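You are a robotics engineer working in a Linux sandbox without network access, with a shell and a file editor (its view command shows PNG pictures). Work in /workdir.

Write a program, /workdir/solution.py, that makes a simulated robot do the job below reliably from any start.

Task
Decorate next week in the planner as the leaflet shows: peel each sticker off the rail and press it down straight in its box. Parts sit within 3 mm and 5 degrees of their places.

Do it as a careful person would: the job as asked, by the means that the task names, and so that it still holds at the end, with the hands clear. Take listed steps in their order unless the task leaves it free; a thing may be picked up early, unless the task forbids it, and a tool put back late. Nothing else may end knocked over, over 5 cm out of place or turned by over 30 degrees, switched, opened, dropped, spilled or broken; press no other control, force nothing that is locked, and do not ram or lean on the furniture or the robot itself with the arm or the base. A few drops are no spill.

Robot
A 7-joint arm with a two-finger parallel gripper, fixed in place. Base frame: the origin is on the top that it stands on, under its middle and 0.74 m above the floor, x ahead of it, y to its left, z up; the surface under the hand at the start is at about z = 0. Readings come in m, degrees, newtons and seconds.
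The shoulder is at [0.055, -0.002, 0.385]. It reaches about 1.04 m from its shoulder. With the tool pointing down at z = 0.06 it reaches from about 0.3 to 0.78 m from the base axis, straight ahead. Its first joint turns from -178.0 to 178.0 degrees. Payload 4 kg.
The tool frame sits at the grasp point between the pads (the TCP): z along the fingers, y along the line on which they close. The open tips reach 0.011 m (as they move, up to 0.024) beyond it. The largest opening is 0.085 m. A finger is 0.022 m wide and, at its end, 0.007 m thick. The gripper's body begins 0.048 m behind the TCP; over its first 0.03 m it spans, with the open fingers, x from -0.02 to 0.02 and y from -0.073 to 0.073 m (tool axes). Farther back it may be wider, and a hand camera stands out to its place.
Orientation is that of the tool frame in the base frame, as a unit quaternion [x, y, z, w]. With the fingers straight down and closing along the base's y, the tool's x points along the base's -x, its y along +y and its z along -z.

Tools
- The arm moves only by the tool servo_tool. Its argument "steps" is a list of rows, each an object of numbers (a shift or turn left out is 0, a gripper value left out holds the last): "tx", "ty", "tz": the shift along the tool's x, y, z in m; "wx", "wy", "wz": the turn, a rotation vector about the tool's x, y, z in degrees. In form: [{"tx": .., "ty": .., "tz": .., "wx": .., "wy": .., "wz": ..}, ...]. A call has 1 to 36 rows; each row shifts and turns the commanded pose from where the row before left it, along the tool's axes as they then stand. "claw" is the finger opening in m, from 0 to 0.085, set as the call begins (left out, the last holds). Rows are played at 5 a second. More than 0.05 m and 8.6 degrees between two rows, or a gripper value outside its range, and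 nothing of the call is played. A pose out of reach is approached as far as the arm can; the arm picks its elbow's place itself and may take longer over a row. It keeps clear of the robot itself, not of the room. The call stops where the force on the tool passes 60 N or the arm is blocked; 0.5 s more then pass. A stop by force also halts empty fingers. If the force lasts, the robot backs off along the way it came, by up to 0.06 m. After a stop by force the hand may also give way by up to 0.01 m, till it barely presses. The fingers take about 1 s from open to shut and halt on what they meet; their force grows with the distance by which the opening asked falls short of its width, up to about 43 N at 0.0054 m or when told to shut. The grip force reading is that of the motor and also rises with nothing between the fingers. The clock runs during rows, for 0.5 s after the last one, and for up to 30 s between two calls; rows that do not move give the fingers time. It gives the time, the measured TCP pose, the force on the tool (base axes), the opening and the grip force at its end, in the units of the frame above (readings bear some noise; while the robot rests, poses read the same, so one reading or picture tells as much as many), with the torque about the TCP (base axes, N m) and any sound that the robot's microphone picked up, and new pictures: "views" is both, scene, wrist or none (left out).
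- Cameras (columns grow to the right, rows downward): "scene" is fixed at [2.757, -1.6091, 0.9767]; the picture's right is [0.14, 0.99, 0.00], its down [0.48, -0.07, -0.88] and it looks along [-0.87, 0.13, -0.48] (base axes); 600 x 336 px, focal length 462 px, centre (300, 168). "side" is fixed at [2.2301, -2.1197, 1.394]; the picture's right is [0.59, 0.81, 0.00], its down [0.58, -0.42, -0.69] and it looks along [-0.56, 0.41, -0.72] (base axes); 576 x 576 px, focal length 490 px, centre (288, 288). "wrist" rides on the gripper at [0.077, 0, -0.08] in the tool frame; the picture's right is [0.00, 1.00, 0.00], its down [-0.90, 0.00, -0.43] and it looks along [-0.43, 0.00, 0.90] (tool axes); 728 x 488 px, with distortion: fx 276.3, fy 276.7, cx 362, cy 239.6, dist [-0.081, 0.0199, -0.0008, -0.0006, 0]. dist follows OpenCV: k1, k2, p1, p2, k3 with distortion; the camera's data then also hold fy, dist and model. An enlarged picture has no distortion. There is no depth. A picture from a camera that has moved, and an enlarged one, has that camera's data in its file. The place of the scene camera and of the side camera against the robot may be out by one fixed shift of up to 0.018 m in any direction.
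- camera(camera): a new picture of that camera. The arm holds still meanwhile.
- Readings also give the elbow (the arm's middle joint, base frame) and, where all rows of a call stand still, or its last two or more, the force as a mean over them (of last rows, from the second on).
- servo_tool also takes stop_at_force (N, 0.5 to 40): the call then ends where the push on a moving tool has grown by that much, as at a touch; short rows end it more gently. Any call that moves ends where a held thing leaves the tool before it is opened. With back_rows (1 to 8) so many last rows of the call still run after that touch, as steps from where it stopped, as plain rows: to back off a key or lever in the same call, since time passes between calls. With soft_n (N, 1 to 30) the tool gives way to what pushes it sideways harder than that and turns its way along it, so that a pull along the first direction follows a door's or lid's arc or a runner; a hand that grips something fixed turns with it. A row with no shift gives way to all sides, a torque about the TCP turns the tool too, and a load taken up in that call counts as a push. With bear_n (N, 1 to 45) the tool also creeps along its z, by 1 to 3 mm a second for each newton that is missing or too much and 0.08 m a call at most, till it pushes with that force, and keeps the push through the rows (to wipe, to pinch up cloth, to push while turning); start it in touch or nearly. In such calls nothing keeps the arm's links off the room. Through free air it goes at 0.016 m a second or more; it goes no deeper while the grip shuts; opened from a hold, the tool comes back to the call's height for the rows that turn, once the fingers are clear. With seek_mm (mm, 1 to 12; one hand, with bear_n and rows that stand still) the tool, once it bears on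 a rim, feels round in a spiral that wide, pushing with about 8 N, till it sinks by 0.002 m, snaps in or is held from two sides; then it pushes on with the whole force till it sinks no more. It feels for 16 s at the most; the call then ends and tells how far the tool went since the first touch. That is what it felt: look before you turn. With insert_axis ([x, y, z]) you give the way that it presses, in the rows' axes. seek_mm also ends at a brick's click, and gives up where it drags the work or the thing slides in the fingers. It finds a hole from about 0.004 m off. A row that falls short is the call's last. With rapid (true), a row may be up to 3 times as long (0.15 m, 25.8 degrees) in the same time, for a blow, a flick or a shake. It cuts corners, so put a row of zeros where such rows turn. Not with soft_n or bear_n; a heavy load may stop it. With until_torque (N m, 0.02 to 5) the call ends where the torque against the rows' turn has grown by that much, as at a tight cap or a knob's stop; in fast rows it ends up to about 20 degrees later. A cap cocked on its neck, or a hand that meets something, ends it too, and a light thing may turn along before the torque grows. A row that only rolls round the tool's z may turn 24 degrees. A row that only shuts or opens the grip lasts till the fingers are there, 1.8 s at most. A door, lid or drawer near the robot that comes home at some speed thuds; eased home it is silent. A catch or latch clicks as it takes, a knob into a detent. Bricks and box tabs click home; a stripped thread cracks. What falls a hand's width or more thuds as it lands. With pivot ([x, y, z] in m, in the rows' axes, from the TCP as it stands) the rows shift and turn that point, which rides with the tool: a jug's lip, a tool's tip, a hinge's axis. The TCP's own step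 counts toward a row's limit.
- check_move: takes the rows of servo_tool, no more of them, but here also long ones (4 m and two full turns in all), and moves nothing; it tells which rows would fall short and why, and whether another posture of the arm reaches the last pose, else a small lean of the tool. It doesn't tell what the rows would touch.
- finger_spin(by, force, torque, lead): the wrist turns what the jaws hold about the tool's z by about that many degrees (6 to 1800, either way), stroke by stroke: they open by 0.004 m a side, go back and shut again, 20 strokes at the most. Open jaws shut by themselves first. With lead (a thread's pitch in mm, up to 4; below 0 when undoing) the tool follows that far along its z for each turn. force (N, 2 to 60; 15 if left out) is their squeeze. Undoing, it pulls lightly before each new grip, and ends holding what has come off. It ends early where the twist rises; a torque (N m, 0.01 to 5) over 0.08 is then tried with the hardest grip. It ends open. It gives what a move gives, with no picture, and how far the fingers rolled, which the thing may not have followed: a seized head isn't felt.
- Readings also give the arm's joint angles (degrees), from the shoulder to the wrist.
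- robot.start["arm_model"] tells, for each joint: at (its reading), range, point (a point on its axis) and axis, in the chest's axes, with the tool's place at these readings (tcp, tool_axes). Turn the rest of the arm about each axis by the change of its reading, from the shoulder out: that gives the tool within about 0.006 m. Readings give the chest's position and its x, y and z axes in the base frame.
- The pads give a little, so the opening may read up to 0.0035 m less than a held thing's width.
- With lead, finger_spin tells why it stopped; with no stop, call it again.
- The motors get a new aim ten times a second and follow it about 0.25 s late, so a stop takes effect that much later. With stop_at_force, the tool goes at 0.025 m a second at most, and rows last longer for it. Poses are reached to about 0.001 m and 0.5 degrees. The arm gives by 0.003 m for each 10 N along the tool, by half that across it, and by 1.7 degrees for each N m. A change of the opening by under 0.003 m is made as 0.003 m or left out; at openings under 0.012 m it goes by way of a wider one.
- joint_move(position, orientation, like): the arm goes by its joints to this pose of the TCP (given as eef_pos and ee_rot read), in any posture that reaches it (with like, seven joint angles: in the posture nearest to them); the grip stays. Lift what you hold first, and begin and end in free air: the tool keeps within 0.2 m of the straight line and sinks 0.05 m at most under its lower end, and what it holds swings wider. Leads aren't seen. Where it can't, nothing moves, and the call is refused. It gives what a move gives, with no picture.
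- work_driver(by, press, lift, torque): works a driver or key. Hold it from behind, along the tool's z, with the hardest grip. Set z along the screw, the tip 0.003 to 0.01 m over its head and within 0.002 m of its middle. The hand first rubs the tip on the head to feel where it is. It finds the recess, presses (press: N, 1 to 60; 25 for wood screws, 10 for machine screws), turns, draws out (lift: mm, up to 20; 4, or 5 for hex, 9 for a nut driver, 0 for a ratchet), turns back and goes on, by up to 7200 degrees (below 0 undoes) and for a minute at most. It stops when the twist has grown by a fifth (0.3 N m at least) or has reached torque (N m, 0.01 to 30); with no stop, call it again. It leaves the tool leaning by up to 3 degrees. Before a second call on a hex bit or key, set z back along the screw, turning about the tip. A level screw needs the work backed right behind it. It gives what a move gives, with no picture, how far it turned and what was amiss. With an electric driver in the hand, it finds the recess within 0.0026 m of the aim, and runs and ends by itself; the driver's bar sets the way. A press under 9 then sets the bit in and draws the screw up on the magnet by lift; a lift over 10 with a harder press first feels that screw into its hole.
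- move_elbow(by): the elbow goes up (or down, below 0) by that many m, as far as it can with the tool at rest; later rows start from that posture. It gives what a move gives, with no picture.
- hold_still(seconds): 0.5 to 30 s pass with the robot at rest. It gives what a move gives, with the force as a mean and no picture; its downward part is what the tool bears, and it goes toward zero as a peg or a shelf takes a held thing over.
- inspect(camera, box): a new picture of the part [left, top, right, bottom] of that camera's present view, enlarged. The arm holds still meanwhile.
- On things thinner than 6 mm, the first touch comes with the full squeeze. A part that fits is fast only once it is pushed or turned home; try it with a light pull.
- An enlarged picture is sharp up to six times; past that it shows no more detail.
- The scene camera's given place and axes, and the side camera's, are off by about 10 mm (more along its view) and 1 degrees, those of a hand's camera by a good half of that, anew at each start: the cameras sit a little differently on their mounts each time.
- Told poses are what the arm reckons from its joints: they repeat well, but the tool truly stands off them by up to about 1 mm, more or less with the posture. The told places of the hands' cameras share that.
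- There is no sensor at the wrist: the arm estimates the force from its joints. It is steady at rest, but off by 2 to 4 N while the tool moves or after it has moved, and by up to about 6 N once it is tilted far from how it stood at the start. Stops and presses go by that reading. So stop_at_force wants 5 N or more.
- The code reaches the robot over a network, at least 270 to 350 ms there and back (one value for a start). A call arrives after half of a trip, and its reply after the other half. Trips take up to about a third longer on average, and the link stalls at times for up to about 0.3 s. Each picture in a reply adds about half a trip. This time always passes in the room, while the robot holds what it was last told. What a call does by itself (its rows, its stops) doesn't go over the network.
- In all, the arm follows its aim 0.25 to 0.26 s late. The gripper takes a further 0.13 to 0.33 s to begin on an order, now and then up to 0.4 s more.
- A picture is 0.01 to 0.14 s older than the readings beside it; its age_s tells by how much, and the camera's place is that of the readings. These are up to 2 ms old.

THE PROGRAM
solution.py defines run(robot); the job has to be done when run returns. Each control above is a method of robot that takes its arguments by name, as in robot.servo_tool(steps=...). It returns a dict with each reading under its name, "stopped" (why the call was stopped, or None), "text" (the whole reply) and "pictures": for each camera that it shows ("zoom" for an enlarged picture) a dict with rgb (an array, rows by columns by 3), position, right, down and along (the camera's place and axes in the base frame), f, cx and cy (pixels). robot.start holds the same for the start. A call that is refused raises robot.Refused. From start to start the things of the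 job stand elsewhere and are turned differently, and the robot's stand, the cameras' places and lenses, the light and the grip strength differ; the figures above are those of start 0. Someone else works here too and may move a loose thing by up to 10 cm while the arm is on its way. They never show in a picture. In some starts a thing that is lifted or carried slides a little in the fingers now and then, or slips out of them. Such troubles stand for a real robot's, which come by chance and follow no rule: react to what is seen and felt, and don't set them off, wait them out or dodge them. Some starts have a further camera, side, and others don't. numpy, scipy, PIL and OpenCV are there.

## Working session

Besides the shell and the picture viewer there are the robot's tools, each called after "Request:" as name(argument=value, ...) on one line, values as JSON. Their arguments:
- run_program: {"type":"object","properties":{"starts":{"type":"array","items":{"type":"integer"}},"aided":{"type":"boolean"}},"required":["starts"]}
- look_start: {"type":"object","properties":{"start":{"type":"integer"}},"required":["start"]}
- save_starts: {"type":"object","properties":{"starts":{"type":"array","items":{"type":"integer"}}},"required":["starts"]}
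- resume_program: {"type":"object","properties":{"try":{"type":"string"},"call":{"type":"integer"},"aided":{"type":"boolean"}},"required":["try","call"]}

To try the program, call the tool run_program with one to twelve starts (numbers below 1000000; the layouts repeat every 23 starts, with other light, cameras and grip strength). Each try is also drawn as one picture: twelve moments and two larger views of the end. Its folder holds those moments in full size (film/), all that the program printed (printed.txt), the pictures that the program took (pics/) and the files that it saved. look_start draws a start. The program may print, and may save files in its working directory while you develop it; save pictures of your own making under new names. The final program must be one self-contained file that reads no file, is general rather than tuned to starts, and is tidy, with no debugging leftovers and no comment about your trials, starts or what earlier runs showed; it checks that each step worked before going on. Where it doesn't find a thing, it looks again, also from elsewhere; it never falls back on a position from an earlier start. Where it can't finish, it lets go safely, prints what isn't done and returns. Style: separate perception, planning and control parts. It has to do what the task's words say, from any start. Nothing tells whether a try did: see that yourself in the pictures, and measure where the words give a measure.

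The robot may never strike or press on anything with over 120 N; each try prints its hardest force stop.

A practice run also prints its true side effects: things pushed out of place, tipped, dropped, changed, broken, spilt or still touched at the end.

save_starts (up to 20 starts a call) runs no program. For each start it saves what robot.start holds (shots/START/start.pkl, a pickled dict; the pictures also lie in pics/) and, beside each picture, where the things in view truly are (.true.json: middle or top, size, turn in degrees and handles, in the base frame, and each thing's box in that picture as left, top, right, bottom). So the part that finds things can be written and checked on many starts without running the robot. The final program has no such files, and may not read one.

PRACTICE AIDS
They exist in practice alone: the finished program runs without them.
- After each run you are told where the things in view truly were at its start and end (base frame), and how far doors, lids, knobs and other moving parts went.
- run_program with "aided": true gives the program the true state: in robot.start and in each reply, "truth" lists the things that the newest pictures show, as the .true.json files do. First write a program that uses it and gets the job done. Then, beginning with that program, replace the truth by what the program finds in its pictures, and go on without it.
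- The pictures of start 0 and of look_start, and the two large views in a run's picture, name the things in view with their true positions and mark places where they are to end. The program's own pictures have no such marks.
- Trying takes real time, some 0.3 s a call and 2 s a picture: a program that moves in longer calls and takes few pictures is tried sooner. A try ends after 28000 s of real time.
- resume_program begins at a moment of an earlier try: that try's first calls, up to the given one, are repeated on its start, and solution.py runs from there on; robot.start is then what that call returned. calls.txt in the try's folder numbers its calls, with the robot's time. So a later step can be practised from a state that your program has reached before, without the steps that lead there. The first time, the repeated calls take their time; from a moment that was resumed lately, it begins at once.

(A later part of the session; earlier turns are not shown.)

```bash
cd /workdir; cat src/h_hand.py; cat src/g_plan.py
```

```text
# ======================================================================================================
# Control
# ======================================================================================================

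class Trouble(Exception):
    """A step has not worked."""


class Hand:
    """The arm with its gripper and camera, commanded by tool poses."""

    ROWS_PER_CALL = 36
    NEAR = (0.003, 2.0)  # distance and angle within which a pose counts as reached

    def __init__(self, robot):
        self.robot, self.reading = robot, robot.start
        self.model, self.mount = ArmModel(robot.start), Mount()
        self.aim = self.pose

    @property
    def pose(self):
        return frame(Rotation.from_quat(self.reading["ee_rot"]).as_matrix(), self.reading["eef_pos"])

    @property
    def posture(self):
        return np.array(self.reading["joint angles"], float)

    @property
    def opening(self):
        return float(self.reading["finger_gap"])

    @property
    def holds(self):
        """Whether the shut fingers have something between them."""
        return self.opening >= 0.0002

    def _play(self, poses, **options):
        """Play one row per pose; return whether the call ran to its end."""
        rows = []
        for start, end in zip([self.aim] + poses, poses):
            step = inverse(start) @ end
            values = np.r_[step[:3, 3], Rotation.from_matrix(step[:3, :3]).as_rotvec(degrees=True)]
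            rows.append(dict(zip(("tx", "ty", "tz", "wx", "wy", "wz"), values.tolist())))
        return self._take(self.robot.servo_tool(steps=rows, **options), poses[-1])

    def _take(self, reading, goal):
        """Take in a move's reply. Only a stop for a change of what is held leaves the move to be taken up again."""
        self.reading, stop = reading, reading["stopped"]
        self.aim = self.pose if stop else goal
        if stop and "left the tool" not in stop:
            raise Trouble("something is in the arm's way")
        return not stop

    def _follow(self, goals, step, **options):
        poses = subdivide(self.aim, goals, step, 7)
        for _ in range(4 + len(poses) // self.ROWS_PER_CALL):
            part, poses = poses[:self.ROWS_PER_CALL], poses[self.ROWS_PER_CALL:]
            if not self._play(part, **options):
                nearest = int(np.argmin([np.dot(apart(self.pose, pose), (1, 0.002)) for pose in part]))
                poses = subdivide(self.aim, part[min(nearest + 1, len(part) - 1):] + poses, step, 7)
            if not poses:
                return
        raise Trouble("the arm keeps stopping")

    def move(self, goals, step=0.03, **options):
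        """Go through tool poses along straight lines."""
        self._follow(goals, step, **options)
        if not within(inverse(self.pose) @ self.aim, self.NEAR):
            self._play([self.aim] * 5)
            if not within(inverse(self.pose) @ self.aim, self.NEAR):
                raise Trouble("the arm does not reach a pose")

    def press(self, way, touch, give, step=0.005):
        """Go along a way of tool poses, then down past a pose in touch with the page till the arm gives by so much.
        The arm's spring tells a light push better than its force reading does."""
        for spare in (0.0017, 0.0037, 0.0057, 0.0077):
            deep = shift(z=-give - spare) @ touch
            self._follow(way + [deep, deep], step)
            if self.pose[2, 3] - deep[2, 3] > give:
                return
            way = []
        raise Trouble("the page is not felt where it should be")

    def rise(self, height):
        """Go straight up to a height, or as far toward it as the arm can."""
        climb = height - self.aim[2, 3]
        if climb > 0:
            with suppress(Trouble):
                self._follow([shift(z=climb) @ self.aim], 0.02)

    def travel(self, room, posture):
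        """Go through free air to a posture."""
        route = room.route(self.posture, posture)
        if route is None:
            raise Trouble("there is no free way for the arm")
        for _ in range(len(route) + 8):
            goal = self.model.forward(route[0])[0]
            try:
                reading = self.robot.joint_move(position=goal[:3, 3].tolist(), like=route[0].tolist(),
                                                orientation=Rotation.from_matrix(goal[:3, :3]).as_quat().tolist())
            except self.robot.Refused:
                route.insert(0, (self.posture + route[0]) / 2)
                continue
            if self._take(reading, goal):
                route.pop(0)
            if not route:
                return
        raise Trouble("the arm does not get along its way")

    def grip(self, opening, sink=0.0):
        """Open or shut the fingers, while the tool's aim sinks by so much."""
        self._play([shift(z=-sink * share) @ self.aim for share in (0.5, 1, 1)], claw=opening)

    def look(self, point=None, span=0.0):
        """A new view from the wrist camera; with a point, an enlarged one of the span around it."""
        picture = self.robot.camera(camera="wrist")["pictures"]["wrist"]
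        view = View(picture, self.mount, self.pose, self.opening)
        if point is None:
            return view
        middle, half = view.pixels(np.asarray(point)), span / 2 / view.pixel_size(point)
        box = np.clip([middle - half, middle + half], 0, view.rgb.shape[1::-1]).astype(int).ravel().tolist()
        return View(self.robot.inspect(camera="wrist", box=box)["pictures"]["zoom"], self.mount, self.pose, self.opening)


# The wrist camera's place in the tool frame, and a direction from it in which nothing hides the view.
CAMERA_IN_TOOL = np.array([0.077, 0.0, -0.08])
CLEAR_SIGHT = np.array([-0.14, 0.0, 0.99])


def sighting(rotation, point, distance):
    """The tool pose of this orientation from which the camera sees a point at that distance."""
    return frame(rotation, np.asarray(point) - rotation @ (CAMERA_IN_TOOL + CLEAR_SIGHT * distance))


def plan_view(room, posture, point, distance, direction, across=None):
    """A posture near the given one from which the camera sees a point, as near as can be to a wished
    direction of sight and with the picture's long side along a wished axis; or None."""
    options = []
    for tilt, swing, roll in itertools.product((0, 15, 30, 45, 60), range(0, 360, 30), range(0, 360, 20)):
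        if tilt == 0 and swing:
            continue
        rotation = (turn("z", swing) @ turn("y", 180 - tilt) @ turn("z", roll))[:3, :3]
        pose = sighting(rotation, point, distance)
        if room.model.reach_strain(pose) < 1:
            off_sight = np.degrees(np.arccos(np.clip(rotation @ CLEAR_SIGHT @ direction, -1, 1)))
            off_axis = 0 if across is None else np.degrees(np.arccos(min(abs(rotation[:, 1] @ across), 1)))
            options.append(((off_sight + 0.7 * off_axis) / 40, pose))
    best = (np.inf, None)
    for cost, pose in sorted(options, key=lambda option: option[0]):
        if cost > best[0]:
            break
        for candidate in room.model.postures(pose):
            strain = room.model.strain(candidate)
            total = cost + strain + np.abs(candidate - posture).max() / 400
            if strain < 1 and total < best[0] and room.gap(candidate) > 0.03:
                best = (total, candidate)
    return best[1]


def middle_slope(tilt, far):
    """The slope of a springy strip's middle piece between a held piece and a far piece that rests on its edge."""
    middle = far
    for _ in range(8):
        a, b = np.cos(np.radians([middle, far]))
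        middle = (tilt * b + far * (a + b)) / (a + 2 * b)
    return middle


class Hold:
    """A way to pinch a sticker by one end and to roll it off the rail and onto the page.

    The sticker is taken as a strip that runs along y from the held end and bends in three stiff pieces.
    heading: the strip's turn against the sticker; skew: the fingers' turn against the strip, in its plane;
    side: on which side of the fingers the camera is.
    """

    LOOSE, PARTED = 0.005, 0.013  # openings of the fingers: to see whether the sticker stays, and to let it go
    HOVER = 8.0  # a slope of the far piece at which its glue does not yet touch
    AJAR = (3, 11)  # slopes at which the glue may catch a lifted middle piece, so that it cannot be pressed flat
    CREEP = 0.0005  # how far the sticker slides out of the fingers each time that it is lifted and seated again

    def __init__(self, size, heading, skew, side):
        self.strip, self.skew = turn("z", heading), skew
        self.width, self.length = size if size == TALL else size[::-1]
        self.piece = self.length / 3
        self.bend = -self.piece / 2
        along = np.array([np.sin(np.radians(skew)), np.cos(np.radians(skew)), 0])
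        across = side * np.array([along[1], -along[0], 0])
        pad = (np.linspace(-1, 1, 45)[:, None, None] * PAD_HALF_WIDTH * across
               - np.linspace(0, 0.035, 71)[:, None] * along).reshape(-1, 3)
        y = self.bend - 0.006 - pad[:, 1].max()
        if size == TALL:  # the pinched patch is centred on the end piece
            x = -pad[pad[:, 1] + y > -self.length / 2, 0].mean()
        else:  # it lies on the part of the end piece that stands out over the rail's edge
            front = -np.sign(heading)
            x = front * (0.005 - (front * pad[:, 0]).min())
            y = min(y, self.bend - 0.010 - pad[np.abs(pad[:, 0] + x) < self.width / 2, 1].max())
        self.grip = frame(np.column_stack([across, np.cross(along, across), along]), (x, y, 0) - TIP_REACH * along)

    def opening(self, tilt):
        """The opening with which fingers at this tilt pass over and under the flat end piece."""
        return 2 * (self.piece * np.sin(np.radians(tilt)) + 0.004)

    def pose(self, place, tilt, along=0.0, up=0.0):
        """The tool pose with the held piece tilted about the first bend, and that bend shifted from its flat place."""
        return place @ self.strip @ shift(0, self.bend + along, up) @ turn("x", -tilt) @ shift(0, -self.bend) @ self.grip

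    def bent(self, place, tilt, middle, far, height=0.0):
        """The tool pose with the pieces at these slopes and the far edge that high over its place."""
        slopes = np.radians([middle, far])
        return self.pose(place, tilt, self.piece * (2 - np.cos(slopes).sum()), self.piece * np.sin(slopes).sum() + height)

    def slope_to(self, height):
        return np.degrees(np.arcsin(height / self.piece))

    def hanging(self, place, tilt, height):
        return self.bent(place, tilt, tilt, tilt, height)

    def rolling(self, place, tilt):
        """Tool poses from the first touch of the far edge till the far piece hovers."""
        return [self.bent(place, tilt, middle_slope(tilt, far), far) for far in np.linspace(tilt, self.HOVER, 7)]

    def seating(self, place, tilt):
        """Tool poses from there till the far piece lies flat and the first bend is just over the page."""
        return ([self.bent(place, tilt, middle_slope(tilt, far), far) for far in (self.HOVER, self.HOVER / 2)]
                + [self.bent(place, tilt, middle, 0) for middle in np.linspace(middle_slope(tilt, 0), self.slope_to(0.002), 3)])

    def before(self, place, tilt):
        """The tool pose in front of the rail from which the open fingers slide over the sticker's end."""
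        return shift(*(place[:3, :3] @ (0, -0.013 if self.length == TALL[1] else -0.02, 0))) @ self.pose(place, tilt)

    def leaving(self, place, tilt):
        """Tool poses that draw the parted fingers off the sticker's end, and then up."""
        return [self.pose(place, tilt, -1.25 * self.piece, up) for up in (0.002, 0.06)]

    def slack(self, tilt):
        """How far the sticker slides out of fingers that shut on it at this tilt and carry it to the page."""
        tilted, skewed = np.abs(np.sin(np.radians([tilt, self.skew])))
        return self.outward(0.0085 * tilted ** 4 + 0.0018 * skewed + 0.13 * (self.piece - TALL[1] / 3))

    def outward(self, distance):
        return shift(*apply(self.strip, (0, distance, 0)))

    def lying(self, points):
        """Which points of the sticker's frame lie flat on the page while its end is between the fingers."""
        return apply(inverse(self.strip), points)[..., 1] > self.bend + 0.9 * self.piece

    def dab_points(self):
        """In the sticker's frame: its middle, then two points on each piece from the far edge to the held end."""
        return apply(self.strip, [(0, 0, 0)] + [(side * (-1) ** i * self.width / 4, (1 - i) * self.piece, 0)
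                                                for i in range(3) for side in (-1, 1)])


@dataclass
class Plan:
    hold: Hold
    pick_tilt: float
    lay_tilt: float
    posture: np.ndarray = None  # at the first pose of the legs

    def legs(self, source, target):
        """The main tool poses from the rail, or with no source from the air, to the page, each with the fingers' opening."""
        hold, pick, lay, legs = self.hold, self.pick_tilt, self.lay_tilt, []
        if source is not None:
            before = hold.before(source, pick)
            legs += [(pose, hold.opening(pick)) for pose in (shift(z=0.05) @ before, before, hold.pose(source, pick))]
            legs += [(hold.hanging(source, pick, 0.025), 0.0)]
        legs += [(pose, 0.0) for pose in (hold.hanging(target, lay, 0.08), hold.hanging(target, lay, 0.0), hold.pose(target, lay))]
        return legs + [(pose, hold.PARTED) for pose in hold.leaving(target, lay)]


def holds_for(size, tried=()):
    """(cost, hold) for the ways to pinch a sticker of this size. The plainer and the less tried, the cheaper;
    a skew that brings the camera down toward the page costs more."""
    if size == TALL:
        holds = [(skew / 120, Hold(size, 0, side * skew, side))
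                 for skew in (0, 8, 15, 18, 21, 25, 30, 38, 45, 50, 55, 60) for side in (1, -1)]
    else:
        holds = [(abs(skew - 8) / 120 + (side != end) * skew / 40, Hold(size, 90 * end, end * skew, side))
                 for skew in (4, 8, 14, 22, 32, 44) for end in (1, -1) for side in (1, -1) if side == end or skew < 10]
    return [(cost + 0.3 * sum(np.allclose(hold.grip, other.grip) for other in tried), hold) for cost, hold in holds]


def plans_for(size, holds):
    """(cost, plan) for the ways to carry a sticker with these (cost, hold)s."""
    if size == TALL:
        picks = [(0.0, 35), (0.15, 45), (0.15, 26), (0.4, 55), (0.4, 18)]
        lays = [(0.0, 68), (0.2, 76), (0.3, 62), (0.45, 84)]
    else:
        picks = [(0.0, 35), (0.15, 45), (0.1, 26), (0.25, 18)]
        lays = [(0.0, 64), (0.1, 72), (0.15, 56), (0.35, 50), (0.25, 80), (0.4, 86)]
    return [(a + b + c, Plan(hold, pick, lay)) for (a, hold), (b, pick), (c, lay) in itertools.product(holds, picks, lays)]


def plan_sticker(room, posture, source, target, plans):
    """The plan with which the arm can best bring a sticker from the rail to its box, or None."""
    options = []
    for cost, plan in plans:
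        legs = plan.legs(source, target)
        strain = max(room.model.reach_strain(goal) for goal, _ in legs)
        if strain < 1:
            options.append((cost + strain, cost, plan, legs))
    best = (np.inf, None)
    for least, cost, plan, legs in sorted(options, key=lambda option: option[0]):
        if least > best[0] - 0.05:
            break
        for candidate in room.model.postures(legs[0][0]):
            known = cost + np.abs(candidate - posture).max() / 2000
            total = known + room.rate(candidate, legs, min(1.0, best[0] - known))
            if total < best[0]:
                best, plan.posture = (total, plan), candidate
    return best[1]


def dab_pose(rotation, point):
    """The tool pose of this orientation with the lowest part of the shut fingertips on a point."""
    corners = np.array([(x, y, TIP_REACH) for x in (-PAD_HALF_WIDTH, PAD_HALF_WIDTH) for y in (-0.0065, 0.0065)]) @ rotation.T
    weights = np.exp((corners[:, 2].min() - corners[:, 2]) / 0.001)
    return frame(rotation, point - weights @ corners / weights.sum())


def plan_dabs(room, posture, hold, place):
    """A posture from which the camera sees a lying sticker and the shut fingers can go on to press it down,
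    as upright as can be; or None."""
    outward = np.cross(place[:3, 3] - room.model.shoulder, (0, 0, 1))
    outward /= np.linalg.norm(outward)
    best = (np.inf, None)
    for lean, spin in itertools.product((0, 10, -10, 20, 30, 40), (0, 180)):
        if abs(lean) / 40 > best[0]:
            break
        rotation = (nudge(np.r_[0, 0, 0, outward * np.radians(lean)]) @ place @ hold.strip @ turn("z", spin) @ turn("x", 180))[:3, :3]
        dabs = [dab_pose(rotation, point) for point in apply(place, hold.dab_points())]
        legs = [(pose, 0.0) for pose in [shift(z=0.02) @ dabs[0]] + dabs]
        for candidate in room.model.postures(sighting(rotation, place[:3, 3], 0.17)):
            cost = abs(lean) / 40 + np.abs(candidate - posture).max() / 1000 + room.rate(candidate, legs)
            if cost < best[0]:
                best = (cost, candidate)
    return best[1]
```

```bash
cd /workdir; ls runs | tail -20; cat dev/harness.py; cat tmp/x.py
```

```text
044_start87
046_start25
046_start43
046_start47
046_start56
046_start59
046_start60
046_start71
046_start73
047_start47
048_start47
049_start47
050_start1152
050_start1191
050_start1206
050_start1239
050_start1250
050_start1279
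050_start1303
050_start1324


# ---- dev harness
import pickle, time as _time, traceback
np.set_printoptions(precision=2, suppress=True, linewidth=170)
_LOG = open("log.txt", "w"); _CALLS = open("mycalls.txt", "w"); _S = dict(n=0, truth={}, pics=0, job=None, t=0, name='', t0=_time.time(), fresh=set())
def log(*a): print('[%d %.0fs]' % (_S['n'], _S['t']), *a, file=_LOG, flush=True)
def fmt(T): return 'None' if T is None else '(%.1f %.1f %.1f | %.1f)' % (*(T[:3, 3] * 1000), yaw_of(T))
_STD = ('time', 'eef_pos', 'ee_rot', 'wrist_force', 'mean force', 'moment', 'finger_gap', 'gripper_force', 'joint angles', 'elbow', "joints allow a turn about the tool's z of", 'chest position', 'chest axes')
class _Proxy:
    def __init__(s, r):
        s.r = r; s.start = r.start; s.Refused = r.Refused; s.note(r.start)
    def note(s, rep):
        _S['t'] = rep.get('time', _S['t'])
        if rep.get('truth'):
            _S['fresh'] = {t['name'] for t in rep['truth']}
            for t in rep['truth']: _S['truth'][t['name']] = t
    def __getattr__(s, k):
        f = getattr(s.r, k)
        def g(**kw):
            _S['n'] += 1; t0, c0 = _time.time(), _time.process_time()
            try: rep = f(**kw)
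            except s.Refused as e:
                log('REFUSED', k, str(e)[:200]); raise
            s.note(rep); print(_S['n'], k, len(kw.get('steps', [])), 'sim %.1f' % _S['t'], 'at %.1f took %.1f cpu %.1f' % (t0 - _S['t0'], _time.time() - t0, c0), rep.get('eef_pos'), rep.get('wrist_force'), rep.get('finger_gap'), (rep.get('stopped') or '')[:50], file=_CALLS, flush=True)
            st = rep.get('stopped')
            if st and 'as much as was asked' not in st: log('STOP', k, st[:90], rep.get('wrist_force'))
            odd = [l for l in rep.get('text', '').split('\n') if l and l.split(':')[0] not in _STD and k not in ('camera', 'inspect') and not l.startswith('stopped')]
            if odd: log('TEXT', k, ' | '.join(odd)[:200])
            return rep
        return g
def true_page():
    t = _S['truth'].get('open weekly planner')
    if t: return level(*t['centre'][:2], 0.02, t['yaw'])
_NAMES = {'SAT row 3': 'blue', 'MON row 2': 'yellow', 'WED row 3': 'green', 'THU row 2': 'black', 'NOTES row 1': 'teal', 'SUN row 2': 'red', 'FRI row 1': 'pink', 'TUE row 1': 'brown', 'SAT-SUN strip': 'purple', 'MON-TUE strip': 'orange'}
def true_of(sticker):
    for n, t in _S['truth'].items():
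        if sticker.box and n.startswith(_NAMES.get(sticker.box.name, '?')) and n in _S['fresh']: return t
def true_err(sticker):
    t, P = true_of(sticker), true_page()
    if t is None or P is None: return ''
    return 'TRUE ' + fmt(inverse(P @ sticker.box.place) @ level(*t['centre'], t['yaw'])) + ' tilt %g z %s' % (t['tilt'], np.round(np.array(t['foot_top_z']) * 1000))
def wrap(owner, name, after=None, before=None):
    f = owner[name] if isinstance(owner, dict) else getattr(owner, name)
    def g(*a, **k):
        if before: before(*a, **k)
        r = f(*a, **k)
        if after: after(r, *a, **k)
        return r
    if isinstance(owner, dict): owner[name] = g
    else: setattr(owner, name, g)
G = globals()
_view_init = View.__init__
def _vi(s, picture, mount=None, tool=None, opening=0.0):
    _view_init(s, picture, mount, tool, opening); s.picture, s.opening, s.n = picture, opening, _S['n']
View.__init__ = _vi
def keep(view, tag, **extra):
    pic = dict(view.picture); pic['rgb'] = cv2.imencode('.png', pic['rgb'])[1]
    pickle.dump(dict(pic=pic, tool=view.tool, opening=view.opening, mount=view.mount.values, truth=[_S['truth'][n] for n in _S['fresh']], **extra), open('%03d_%s.pkl' % (view.n, tag), 'wb'))
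def sd(s): return dict(size=s.size, place=s.place, look=s.look.astype(np.float16), box=s.box and s.box.name)
wrap(G, 'guess_planner', lambda r, *a: log('guess %.2f' % r[0], fmt(r[1])))
wrap(G, 'spot_planner', lambda r, v, *a: (log('spot', fmt(r), 'true', fmt(true_page())), keep(v, 'spot')))
wrap(G, 'find_planner', lambda r, v, g, *a: (log(' planner', fmt(r[0]), r[1] and len(r[1].rays)), r[0] is None and keep(v, 'noplanner', guess=g)))
wrap(G, 'calibrate', lambda r, *a: log('calib', r[0] * 1000, fmt(r[1]), 'misfit %.1f' % (r[2] * 1000)))
wrap(G, 'find_rail', lambda r, v, g: log('rail at', fmt(None if r is None else inverse(g) @ r), _S['face']))
wrap(G, 'find_leaflet', lambda r, v, p: (log('leaflet', fmt(None if r is None else inverse(p) @ r), _S['face']), keep(v, 'leaflet', rail=p)))
wrap(G, 'read_leaflet', lambda r, *a: log('read', r and len(r)))
wrap(G, 'find_stickers', lambda r, v, p, k: (log('rail', ' '.join('%.1f/%.1f/%.1f' % (s.place[0, 3] * 1000, s.place[1, 3] * 1000, yaw_of(s.place)) for s in r)), keep(v, 'rail', rail=p)))
wrap(G, 'assign_boxes', lambda r, s, p: log('assign', [_NAMES.get(k.box and k.box.name) for k in s], 'left', [b.name for b in r][:3]))
wrap(G, 'plan_sticker', lambda p, *a: log('plan', p and '%d/%d side %d tilts %d/%d' % (yaw_of(p.hold.strip), p.hold.skew, np.sign((inverse(turn('z', -p.hold.skew)) @ p.hold.grip)[0, 0]), p.pick_tilt, p.lay_tilt), p and np.round(p.posture)))
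wrap(G, 'find_on_rail', lambda r, v, p, s: (log('on rail', fmt(None if r[0] is None else inverse(p @ s.place) @ r[0])), keep(v, 'onrail', rail=p, sticker=sd(s))))
wrap(Pattern, 'find', lambda r, *a: _S.update(face='%.2f' % r[0]))
wrap(G, 'track_planner', lambda r, v, p, f: (_S.update(fit=fmt(None if r is None else inverse(p @ f[-1].place) @ r @ f[-1].place) + ' ' + _S['face']), (r is None or apart(r, p)[0] > 0.002) and log('track', _S['fit']), r is None and keep(v, 'notrack', page=p, filled=[b.name for b in f])))
wrap(G, 'is_on_rail', lambda r, v, p, s: (log('still', r, _S['face'], _S['area']), r or keep(v, 'still', place=p, sticker=sd(s))))
wrap(G, 'match_face', lambda r, *a: _S.update(area='%.0f' % (r[2] * 1e6), face='%.2f' % r[0]))
def _oib(r, v, p, s, filled, part):
    whole = part is everything
    tag = 'lies' if whole else 'seat%d' % round(v.opening * 1000)
    t = true_of(s); h = _S['job'].hand
    tr = '' if t is None else 'T' + fmt(inverse(p @ s.box.place) @ level(*t['centre'], t['yaw'])) + ' t%g' % t['tilt']
    log(tag, _S['face'], fmt(r), 'a' + _S['area'], tr, 'pg', _S['fit'], 'lag %.1f' % ((h.pose[2, 3] - h.aim[2, 3]) * 1000), true_err(s) if whole else '')
    keep(v, tag, page=p, sticker=sd(s), filled=[b.name for b in filled], hold=None if whole else (yaw_of(part.__self__.strip), part.__self__.skew))
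wrap(G, 'offset_in_box', _oib)
wrap(G, 'seen_middle_slope', lambda r, *a: log('slope', r, 'AJAR' if 3 <= r <= 11 else ''))
wrap(Job, 'peel', lambda r, j, *a: log('peeled gap', j.hand.opening), lambda j, s, *a: log('=====', _NAMES.get(s.box.name), 'real %.0f' % (_time.time() - _S['t0'])))
wrap(Hand, 'press', lambda r, h, w, g, *f: _S.setdefault('pr', []).append('%.1f/%.1f/%.0f' % ((h.pose[2, 3] - g[2, 3]) * 1000, (h.pose[2, 3] - h.aim[2, 3]) * 1000, h.reading['wrist_force'][2])))
wrap(Job, 'press_down', lambda *a: log('presses', ' '.join(_S.pop('pr', []))))
wrap(Trouble, '__init__', before=lambda s, m: log('TROUBLE', m))
wrap(Job, '__init__', lambda r, j, *a: _S.update(job=j))
CAP = 1e9
def _cap(j, *a):
    if _time.time() - _S['t0'] > CAP: raise Trouble('time cap')
wrap(Job, 'make_fast', lambda r, j, *a: _cap(j))
_run = run
def run(robot):
    try: _run(_Proxy(robot))
    except Exception:
        log(traceback.format_exc()); print(traceback.format_exc()[-400:])
    log('end real %.0f' % (_time.time() - _S['t0']))
CAP = 12000
```

```bash
cd /workdir; sed -n 150,327p src/e_find.py
```

```text
def find_stickers(view, rail, known):
    """The stickers on the part of the rail that the view shows, but for those already known."""
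    stickers = []
    for x, width in sorted(taken_spans(view, rail), key=lambda span: min(abs(span[1] - size[0]) for size in (TALL, WIDE))):
        size = min((TALL, WIDE), key=lambda size: abs(size[0] - width))
        if abs(size[0] - width) > 0.009 or any(abs(x - other.place[0, 3]) < (size[0] + other.size[0]) / 2 for other in known + stickers):
            continue
        place = fit_outline(view, rail @ shift(x, 0.003), size, 0.006)
        look, whole = read_face(view, place, size, rail_white(view, place))
        if whole:
            stickers.append(Sticker(size, inverse(rail) @ place, look))
    return stickers


def likeness(a, b):
    """How well the designs of two faces agree, from -1 to 1, allowing for a small shift."""
    a, b = (cv2.GaussianBlur(tone(look), (0, 0), 4) for look in (a, b))
    return float(cv2.matchTemplate(a, b[14:-14, 14:-14], cv2.TM_CCOEFF_NORMED).max())


def find_on_rail(view, rail, sticker):
    """The sticker's frame and face near its known place on the rail, or (None, None)."""
    place = fit_outline(view, rail @ sticker.place, sticker.size, 0.006)
    look, whole = read_face(view, place, sticker.size, rail_white(view, place))
    return (place, look) if whole and likeness(look, sticker.look) > 0.35 else (None, None)


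class Face:
    """A sticker on white paper, to be read like a view at points of its own frame."""

    def __init__(self, sticker, blur):
        rgb = np.pad(sticker.look, ((24, 24), (24, 24), (0, 0)), constant_values=LOOK_WHITE)
        self.rgb = cv2.GaussianBlur(rgb.astype(np.float32), (0, 0), blur / LOOK_PITCH)

    def read(self, points):
        uv = (points[..., :2] * (1, -1) / LOOK_PITCH + (np.array(self.rgb.shape[1::-1]) - 1) / 2).astype(np.float32)
        return cv2.remap(self.rgb, uv, None, cv2.INTER_LINEAR, borderMode=cv2.BORDER_REPLICATE), np.ones(uv.shape[:2], bool)


def match_face(view, place, sticker, part, searches):
    """Find a sticker near a place, going by part(points) of that place as far as the view shows it, in searches
    of (pitch, yaws, reach). Return the score, its frame against the place, and the area of it that is in sight."""
    score, offset = Pattern.HIDDEN, np.eye(4)
    for pitch, yaws, reach in searches:
        grid = plane_grid(*(np.divide(sticker.size, 2) + 0.004), pitch)
        rgb, shown = view.read(apply(place, grid))
        mask = shown & part(grid)
        area = (mask & inside(grid, sticker.size)).sum() * pitch ** 2
        if area < LEAST_SIGHT:
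            return Pattern.HIDDEN, np.eye(4), area
        face = Face(sticker, 0.5 * max(view.pixel_size(place[:3, 3]), pitch))
        planes = turned(inverse(offset), yaws if area > SIGHT_FOR_TURN else [0])
        score, place_on_face = Pattern(rgb, mask, pitch, tone).find(face, planes, (reach, reach))
        offset = inverse(place_on_face)
    return score, offset, area


def is_on_rail(view, place, sticker):
    """Whether what the fingers leave in sight of a sticker agrees with its sitting at this place."""
    def over_white(points):
        return inside(points, np.subtract(sticker.size, 0.004)) | (points[..., 1] > 0.001)

    score, _, area = match_face(view, place, sticker, over_white, [(0.001, [0], 0.003)])
    return score > 0.35 or area < SIGHT_FOR_TURN


def offset_in_box(view, page, sticker, filled, part):
    """The frame of a sticker on the page against its box, going by part(points) of the box; None if it is not there.
    A sticker that the gripper hides is taken to lie true."""
    def in_question(points):
        return part(points) & ~covered(apply(sticker.box.place, points), set(filled) - {sticker.box}, 0.002)

    searches = (0.001, range(-12, 13, 2), 0.012), (LOOK_PITCH, np.arange(-2, 2.1, 0.4), 0.0015)
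    score, offset, _ = match_face(view, page @ sticker.box.place, sticker, in_question, searches)
    return offset if score > 0.5 or score == Pattern.HIDDEN else None


def seen_middle_slope(view, place, sticker, hold):
    """The slope of the middle piece of a sticker whose far piece lies at this place and whose held end stands up:
    that of the bent shape which best explains the view."""
    piece, strip = hold.piece, place @ hold.strip
    grid = plane_grid(hold.width / 2 + 0.012, 1.1 * piece, 0.0005) - (0, 0.6 * piece, 0)
    rgb, shown = view.read(apply(strip, grid))
    seen, ground, eye = tone(rgb)[shown], grid[shown], apply(inverse(strip), view.pose[:3, 3])
    face = Face(sticker, 0.5 * view.pixel_size(place[:3, 3]))

    def raised(y, slope):
        return shift(0, y) @ turn("x", -slope) @ shift(0, -y)

    def sighted(plane):
        start, ends = apply(inverse(plane), eye), apply(inverse(plane), ground)
        return start + (ends - start) * start[2] / (start[2] - ends[:, 2:])

    def misfit(middle, end):
        on_end = sighted(raised(piece / 2, middle) @ raised(-piece / 2, end - middle))
        is_end = on_end[:, 1] < -piece / 2
        points = np.where(is_end[:, None], on_end, sighted(raised(piece / 2, middle)))
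        gaps = seen - tone(face.read(apply(hold.strip, points)[None])[0][0])
        on_face = (np.abs(points[:, 0]) < hold.width / 2) & (points[:, 1] > -hold.length / 2)
        gaps[~on_face, 0] *= 0.3  # shadows fall on the page
        for region in (on_face & is_end, on_face & ~is_end, ~on_face):
            gaps[region] -= np.median(gaps[region], 0) if region.any() else 0
        return np.minimum(np.linalg.norm(gaps, axis=-1), 0.5).mean()

    return min(itertools.product(range(-2, 28), range(20, 64, 4)), key=lambda shape: misfit(*shape))[0] if len(seen) else 0


def colour_gap(a, b):
    """How unlike two faces are in colour and in coarse design."""
    def coarse(look):
        return tone(cv2.resize(look[8:-8, 8:-8], (3, 3), interpolation=cv2.INTER_AREA))

    return float(np.linalg.norm(coarse(a) - coarse(b), axis=-1).mean())


def leaflet_pattern(pitch):
    """The pictured planner's mauve cover around its two white pages."""
    fine = plane_grid(0.205, 0.135, pitch)
    points = fine / LEAFLET_SCALE
    x, y = np.abs(points[..., 0]), np.abs(points[..., 1])
    rgb = np.full(fine.shape, (178, 178, 172), np.float32)
    rgb[(x < 0.1915) & (y < 0.12)] = (160, 122, 138)
    rgb[(x > 0.009) & (x < PAGES_HALF[0]) & (y < PAGES_HALF[1])] = (180, 186, 194)
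    mask = (x < 0.022) | (x > 0.185) | (y > 0.107) | (points[..., 1] > 0.09)
    return Pattern(cv2.GaussianBlur(rgb, (0, 0), 0.6), mask, pitch, tone)


def find_leaflet(view, rail):
    """The frame of the leaflet behind the rail, or None."""
    def leaning(foot, yaws, depths):
        return [foot @ turn("z", yaw) @ shift(0, depth) @ turn("x", LEAFLET_LEAN) for yaw in yaws for depth in depths]

    face = rail @ shift(0, LEAFLET_BEHIND_RAIL)
    stages = [(0.007, np.arange(-40, 41, 8), np.arange(-0.2, 0.23, 0.025), (0.3, 0.014)),
              (0.004, np.arange(-9, 10, 3), np.arange(-0.032, 0.033, 0.008), (0.024, 0.008)),
              (0.002, np.arange(-2, 3), np.arange(-0.008, 0.009, 0.004), (0.008, 0.004))]
    for pitch, yaws, depths, reach in stages:
        foot = level(*face[:2, 3], LEAFLET_MIDDLE_HEIGHT, yaw_of(face))
        score, face = leaflet_pattern(pitch).find(view, leaning(foot, yaws, depths), reach, 0.55)
    return face if score > 0.6 else None


def read_leaflet(view, face):
    """The faces that the leaflet shows, by box, or None if the view misses part of it."""
    face = face @ np.diag([LEAFLET_SCALE, LEAFLET_SCALE, 1, 1])
    looks = {}
    for box in BOXES:
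        looks[box], whole = read_face(view, face @ box.place, box.size, LOOK_WHITE)
        if not whole:
            return None
    insides = {box: cv2.GaussianBlur(look[16:-16, 16:-16], (0, 0), 4) for box, look in looks.items()}
    means = {box: inside.mean((0, 1)) for box, inside in insides.items()}
    usual = tone(np.median(list(means.values()), 0))
    unusual = [np.percentile(np.linalg.norm(tone(insides[box]) - usual, axis=-1), 70) for box in BOXES]
    empty = [box for box, amount in zip(BOXES, unusual) if amount < min(0.08 + 2 * np.median(unusual), 0.17)]
    if not empty:
        return None
    pictured = {}
    for box in BOXES:
        if box not in empty:
            nearest = sorted(empty, key=lambda other: np.hypot(other.x - box.x, other.y - box.y))[:3]
            pictured[box] = looks[box] * (LOOK_WHITE / np.mean([means[other] for other in nearest], 0))
    return pictured


def assign_boxes(stickers, pictured):
    """Give each sticker the box in which the leaflet shows it; return the boxes left without one."""
    def match(sticker, box):
        return likeness(sticker.look, pictured[box]) - colour_gap(sticker.look, pictured[box]) if sticker.size == box.size else -9.0

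    boxes = list(pictured)
    matches = np.array([[match(sticker, box) for box in boxes] for sticker in stickers]).reshape(len(stickers), len(boxes))
    for sticker in stickers:
        sticker.box = None
    for i, j in zip(*linear_sum_assignment(matches, maximize=True)):
        if matches[i, j] > 0.12:
            stickers[i].box = boxes[j]
    return [box for box in boxes if all(sticker.box != box for sticker in stickers)]
```

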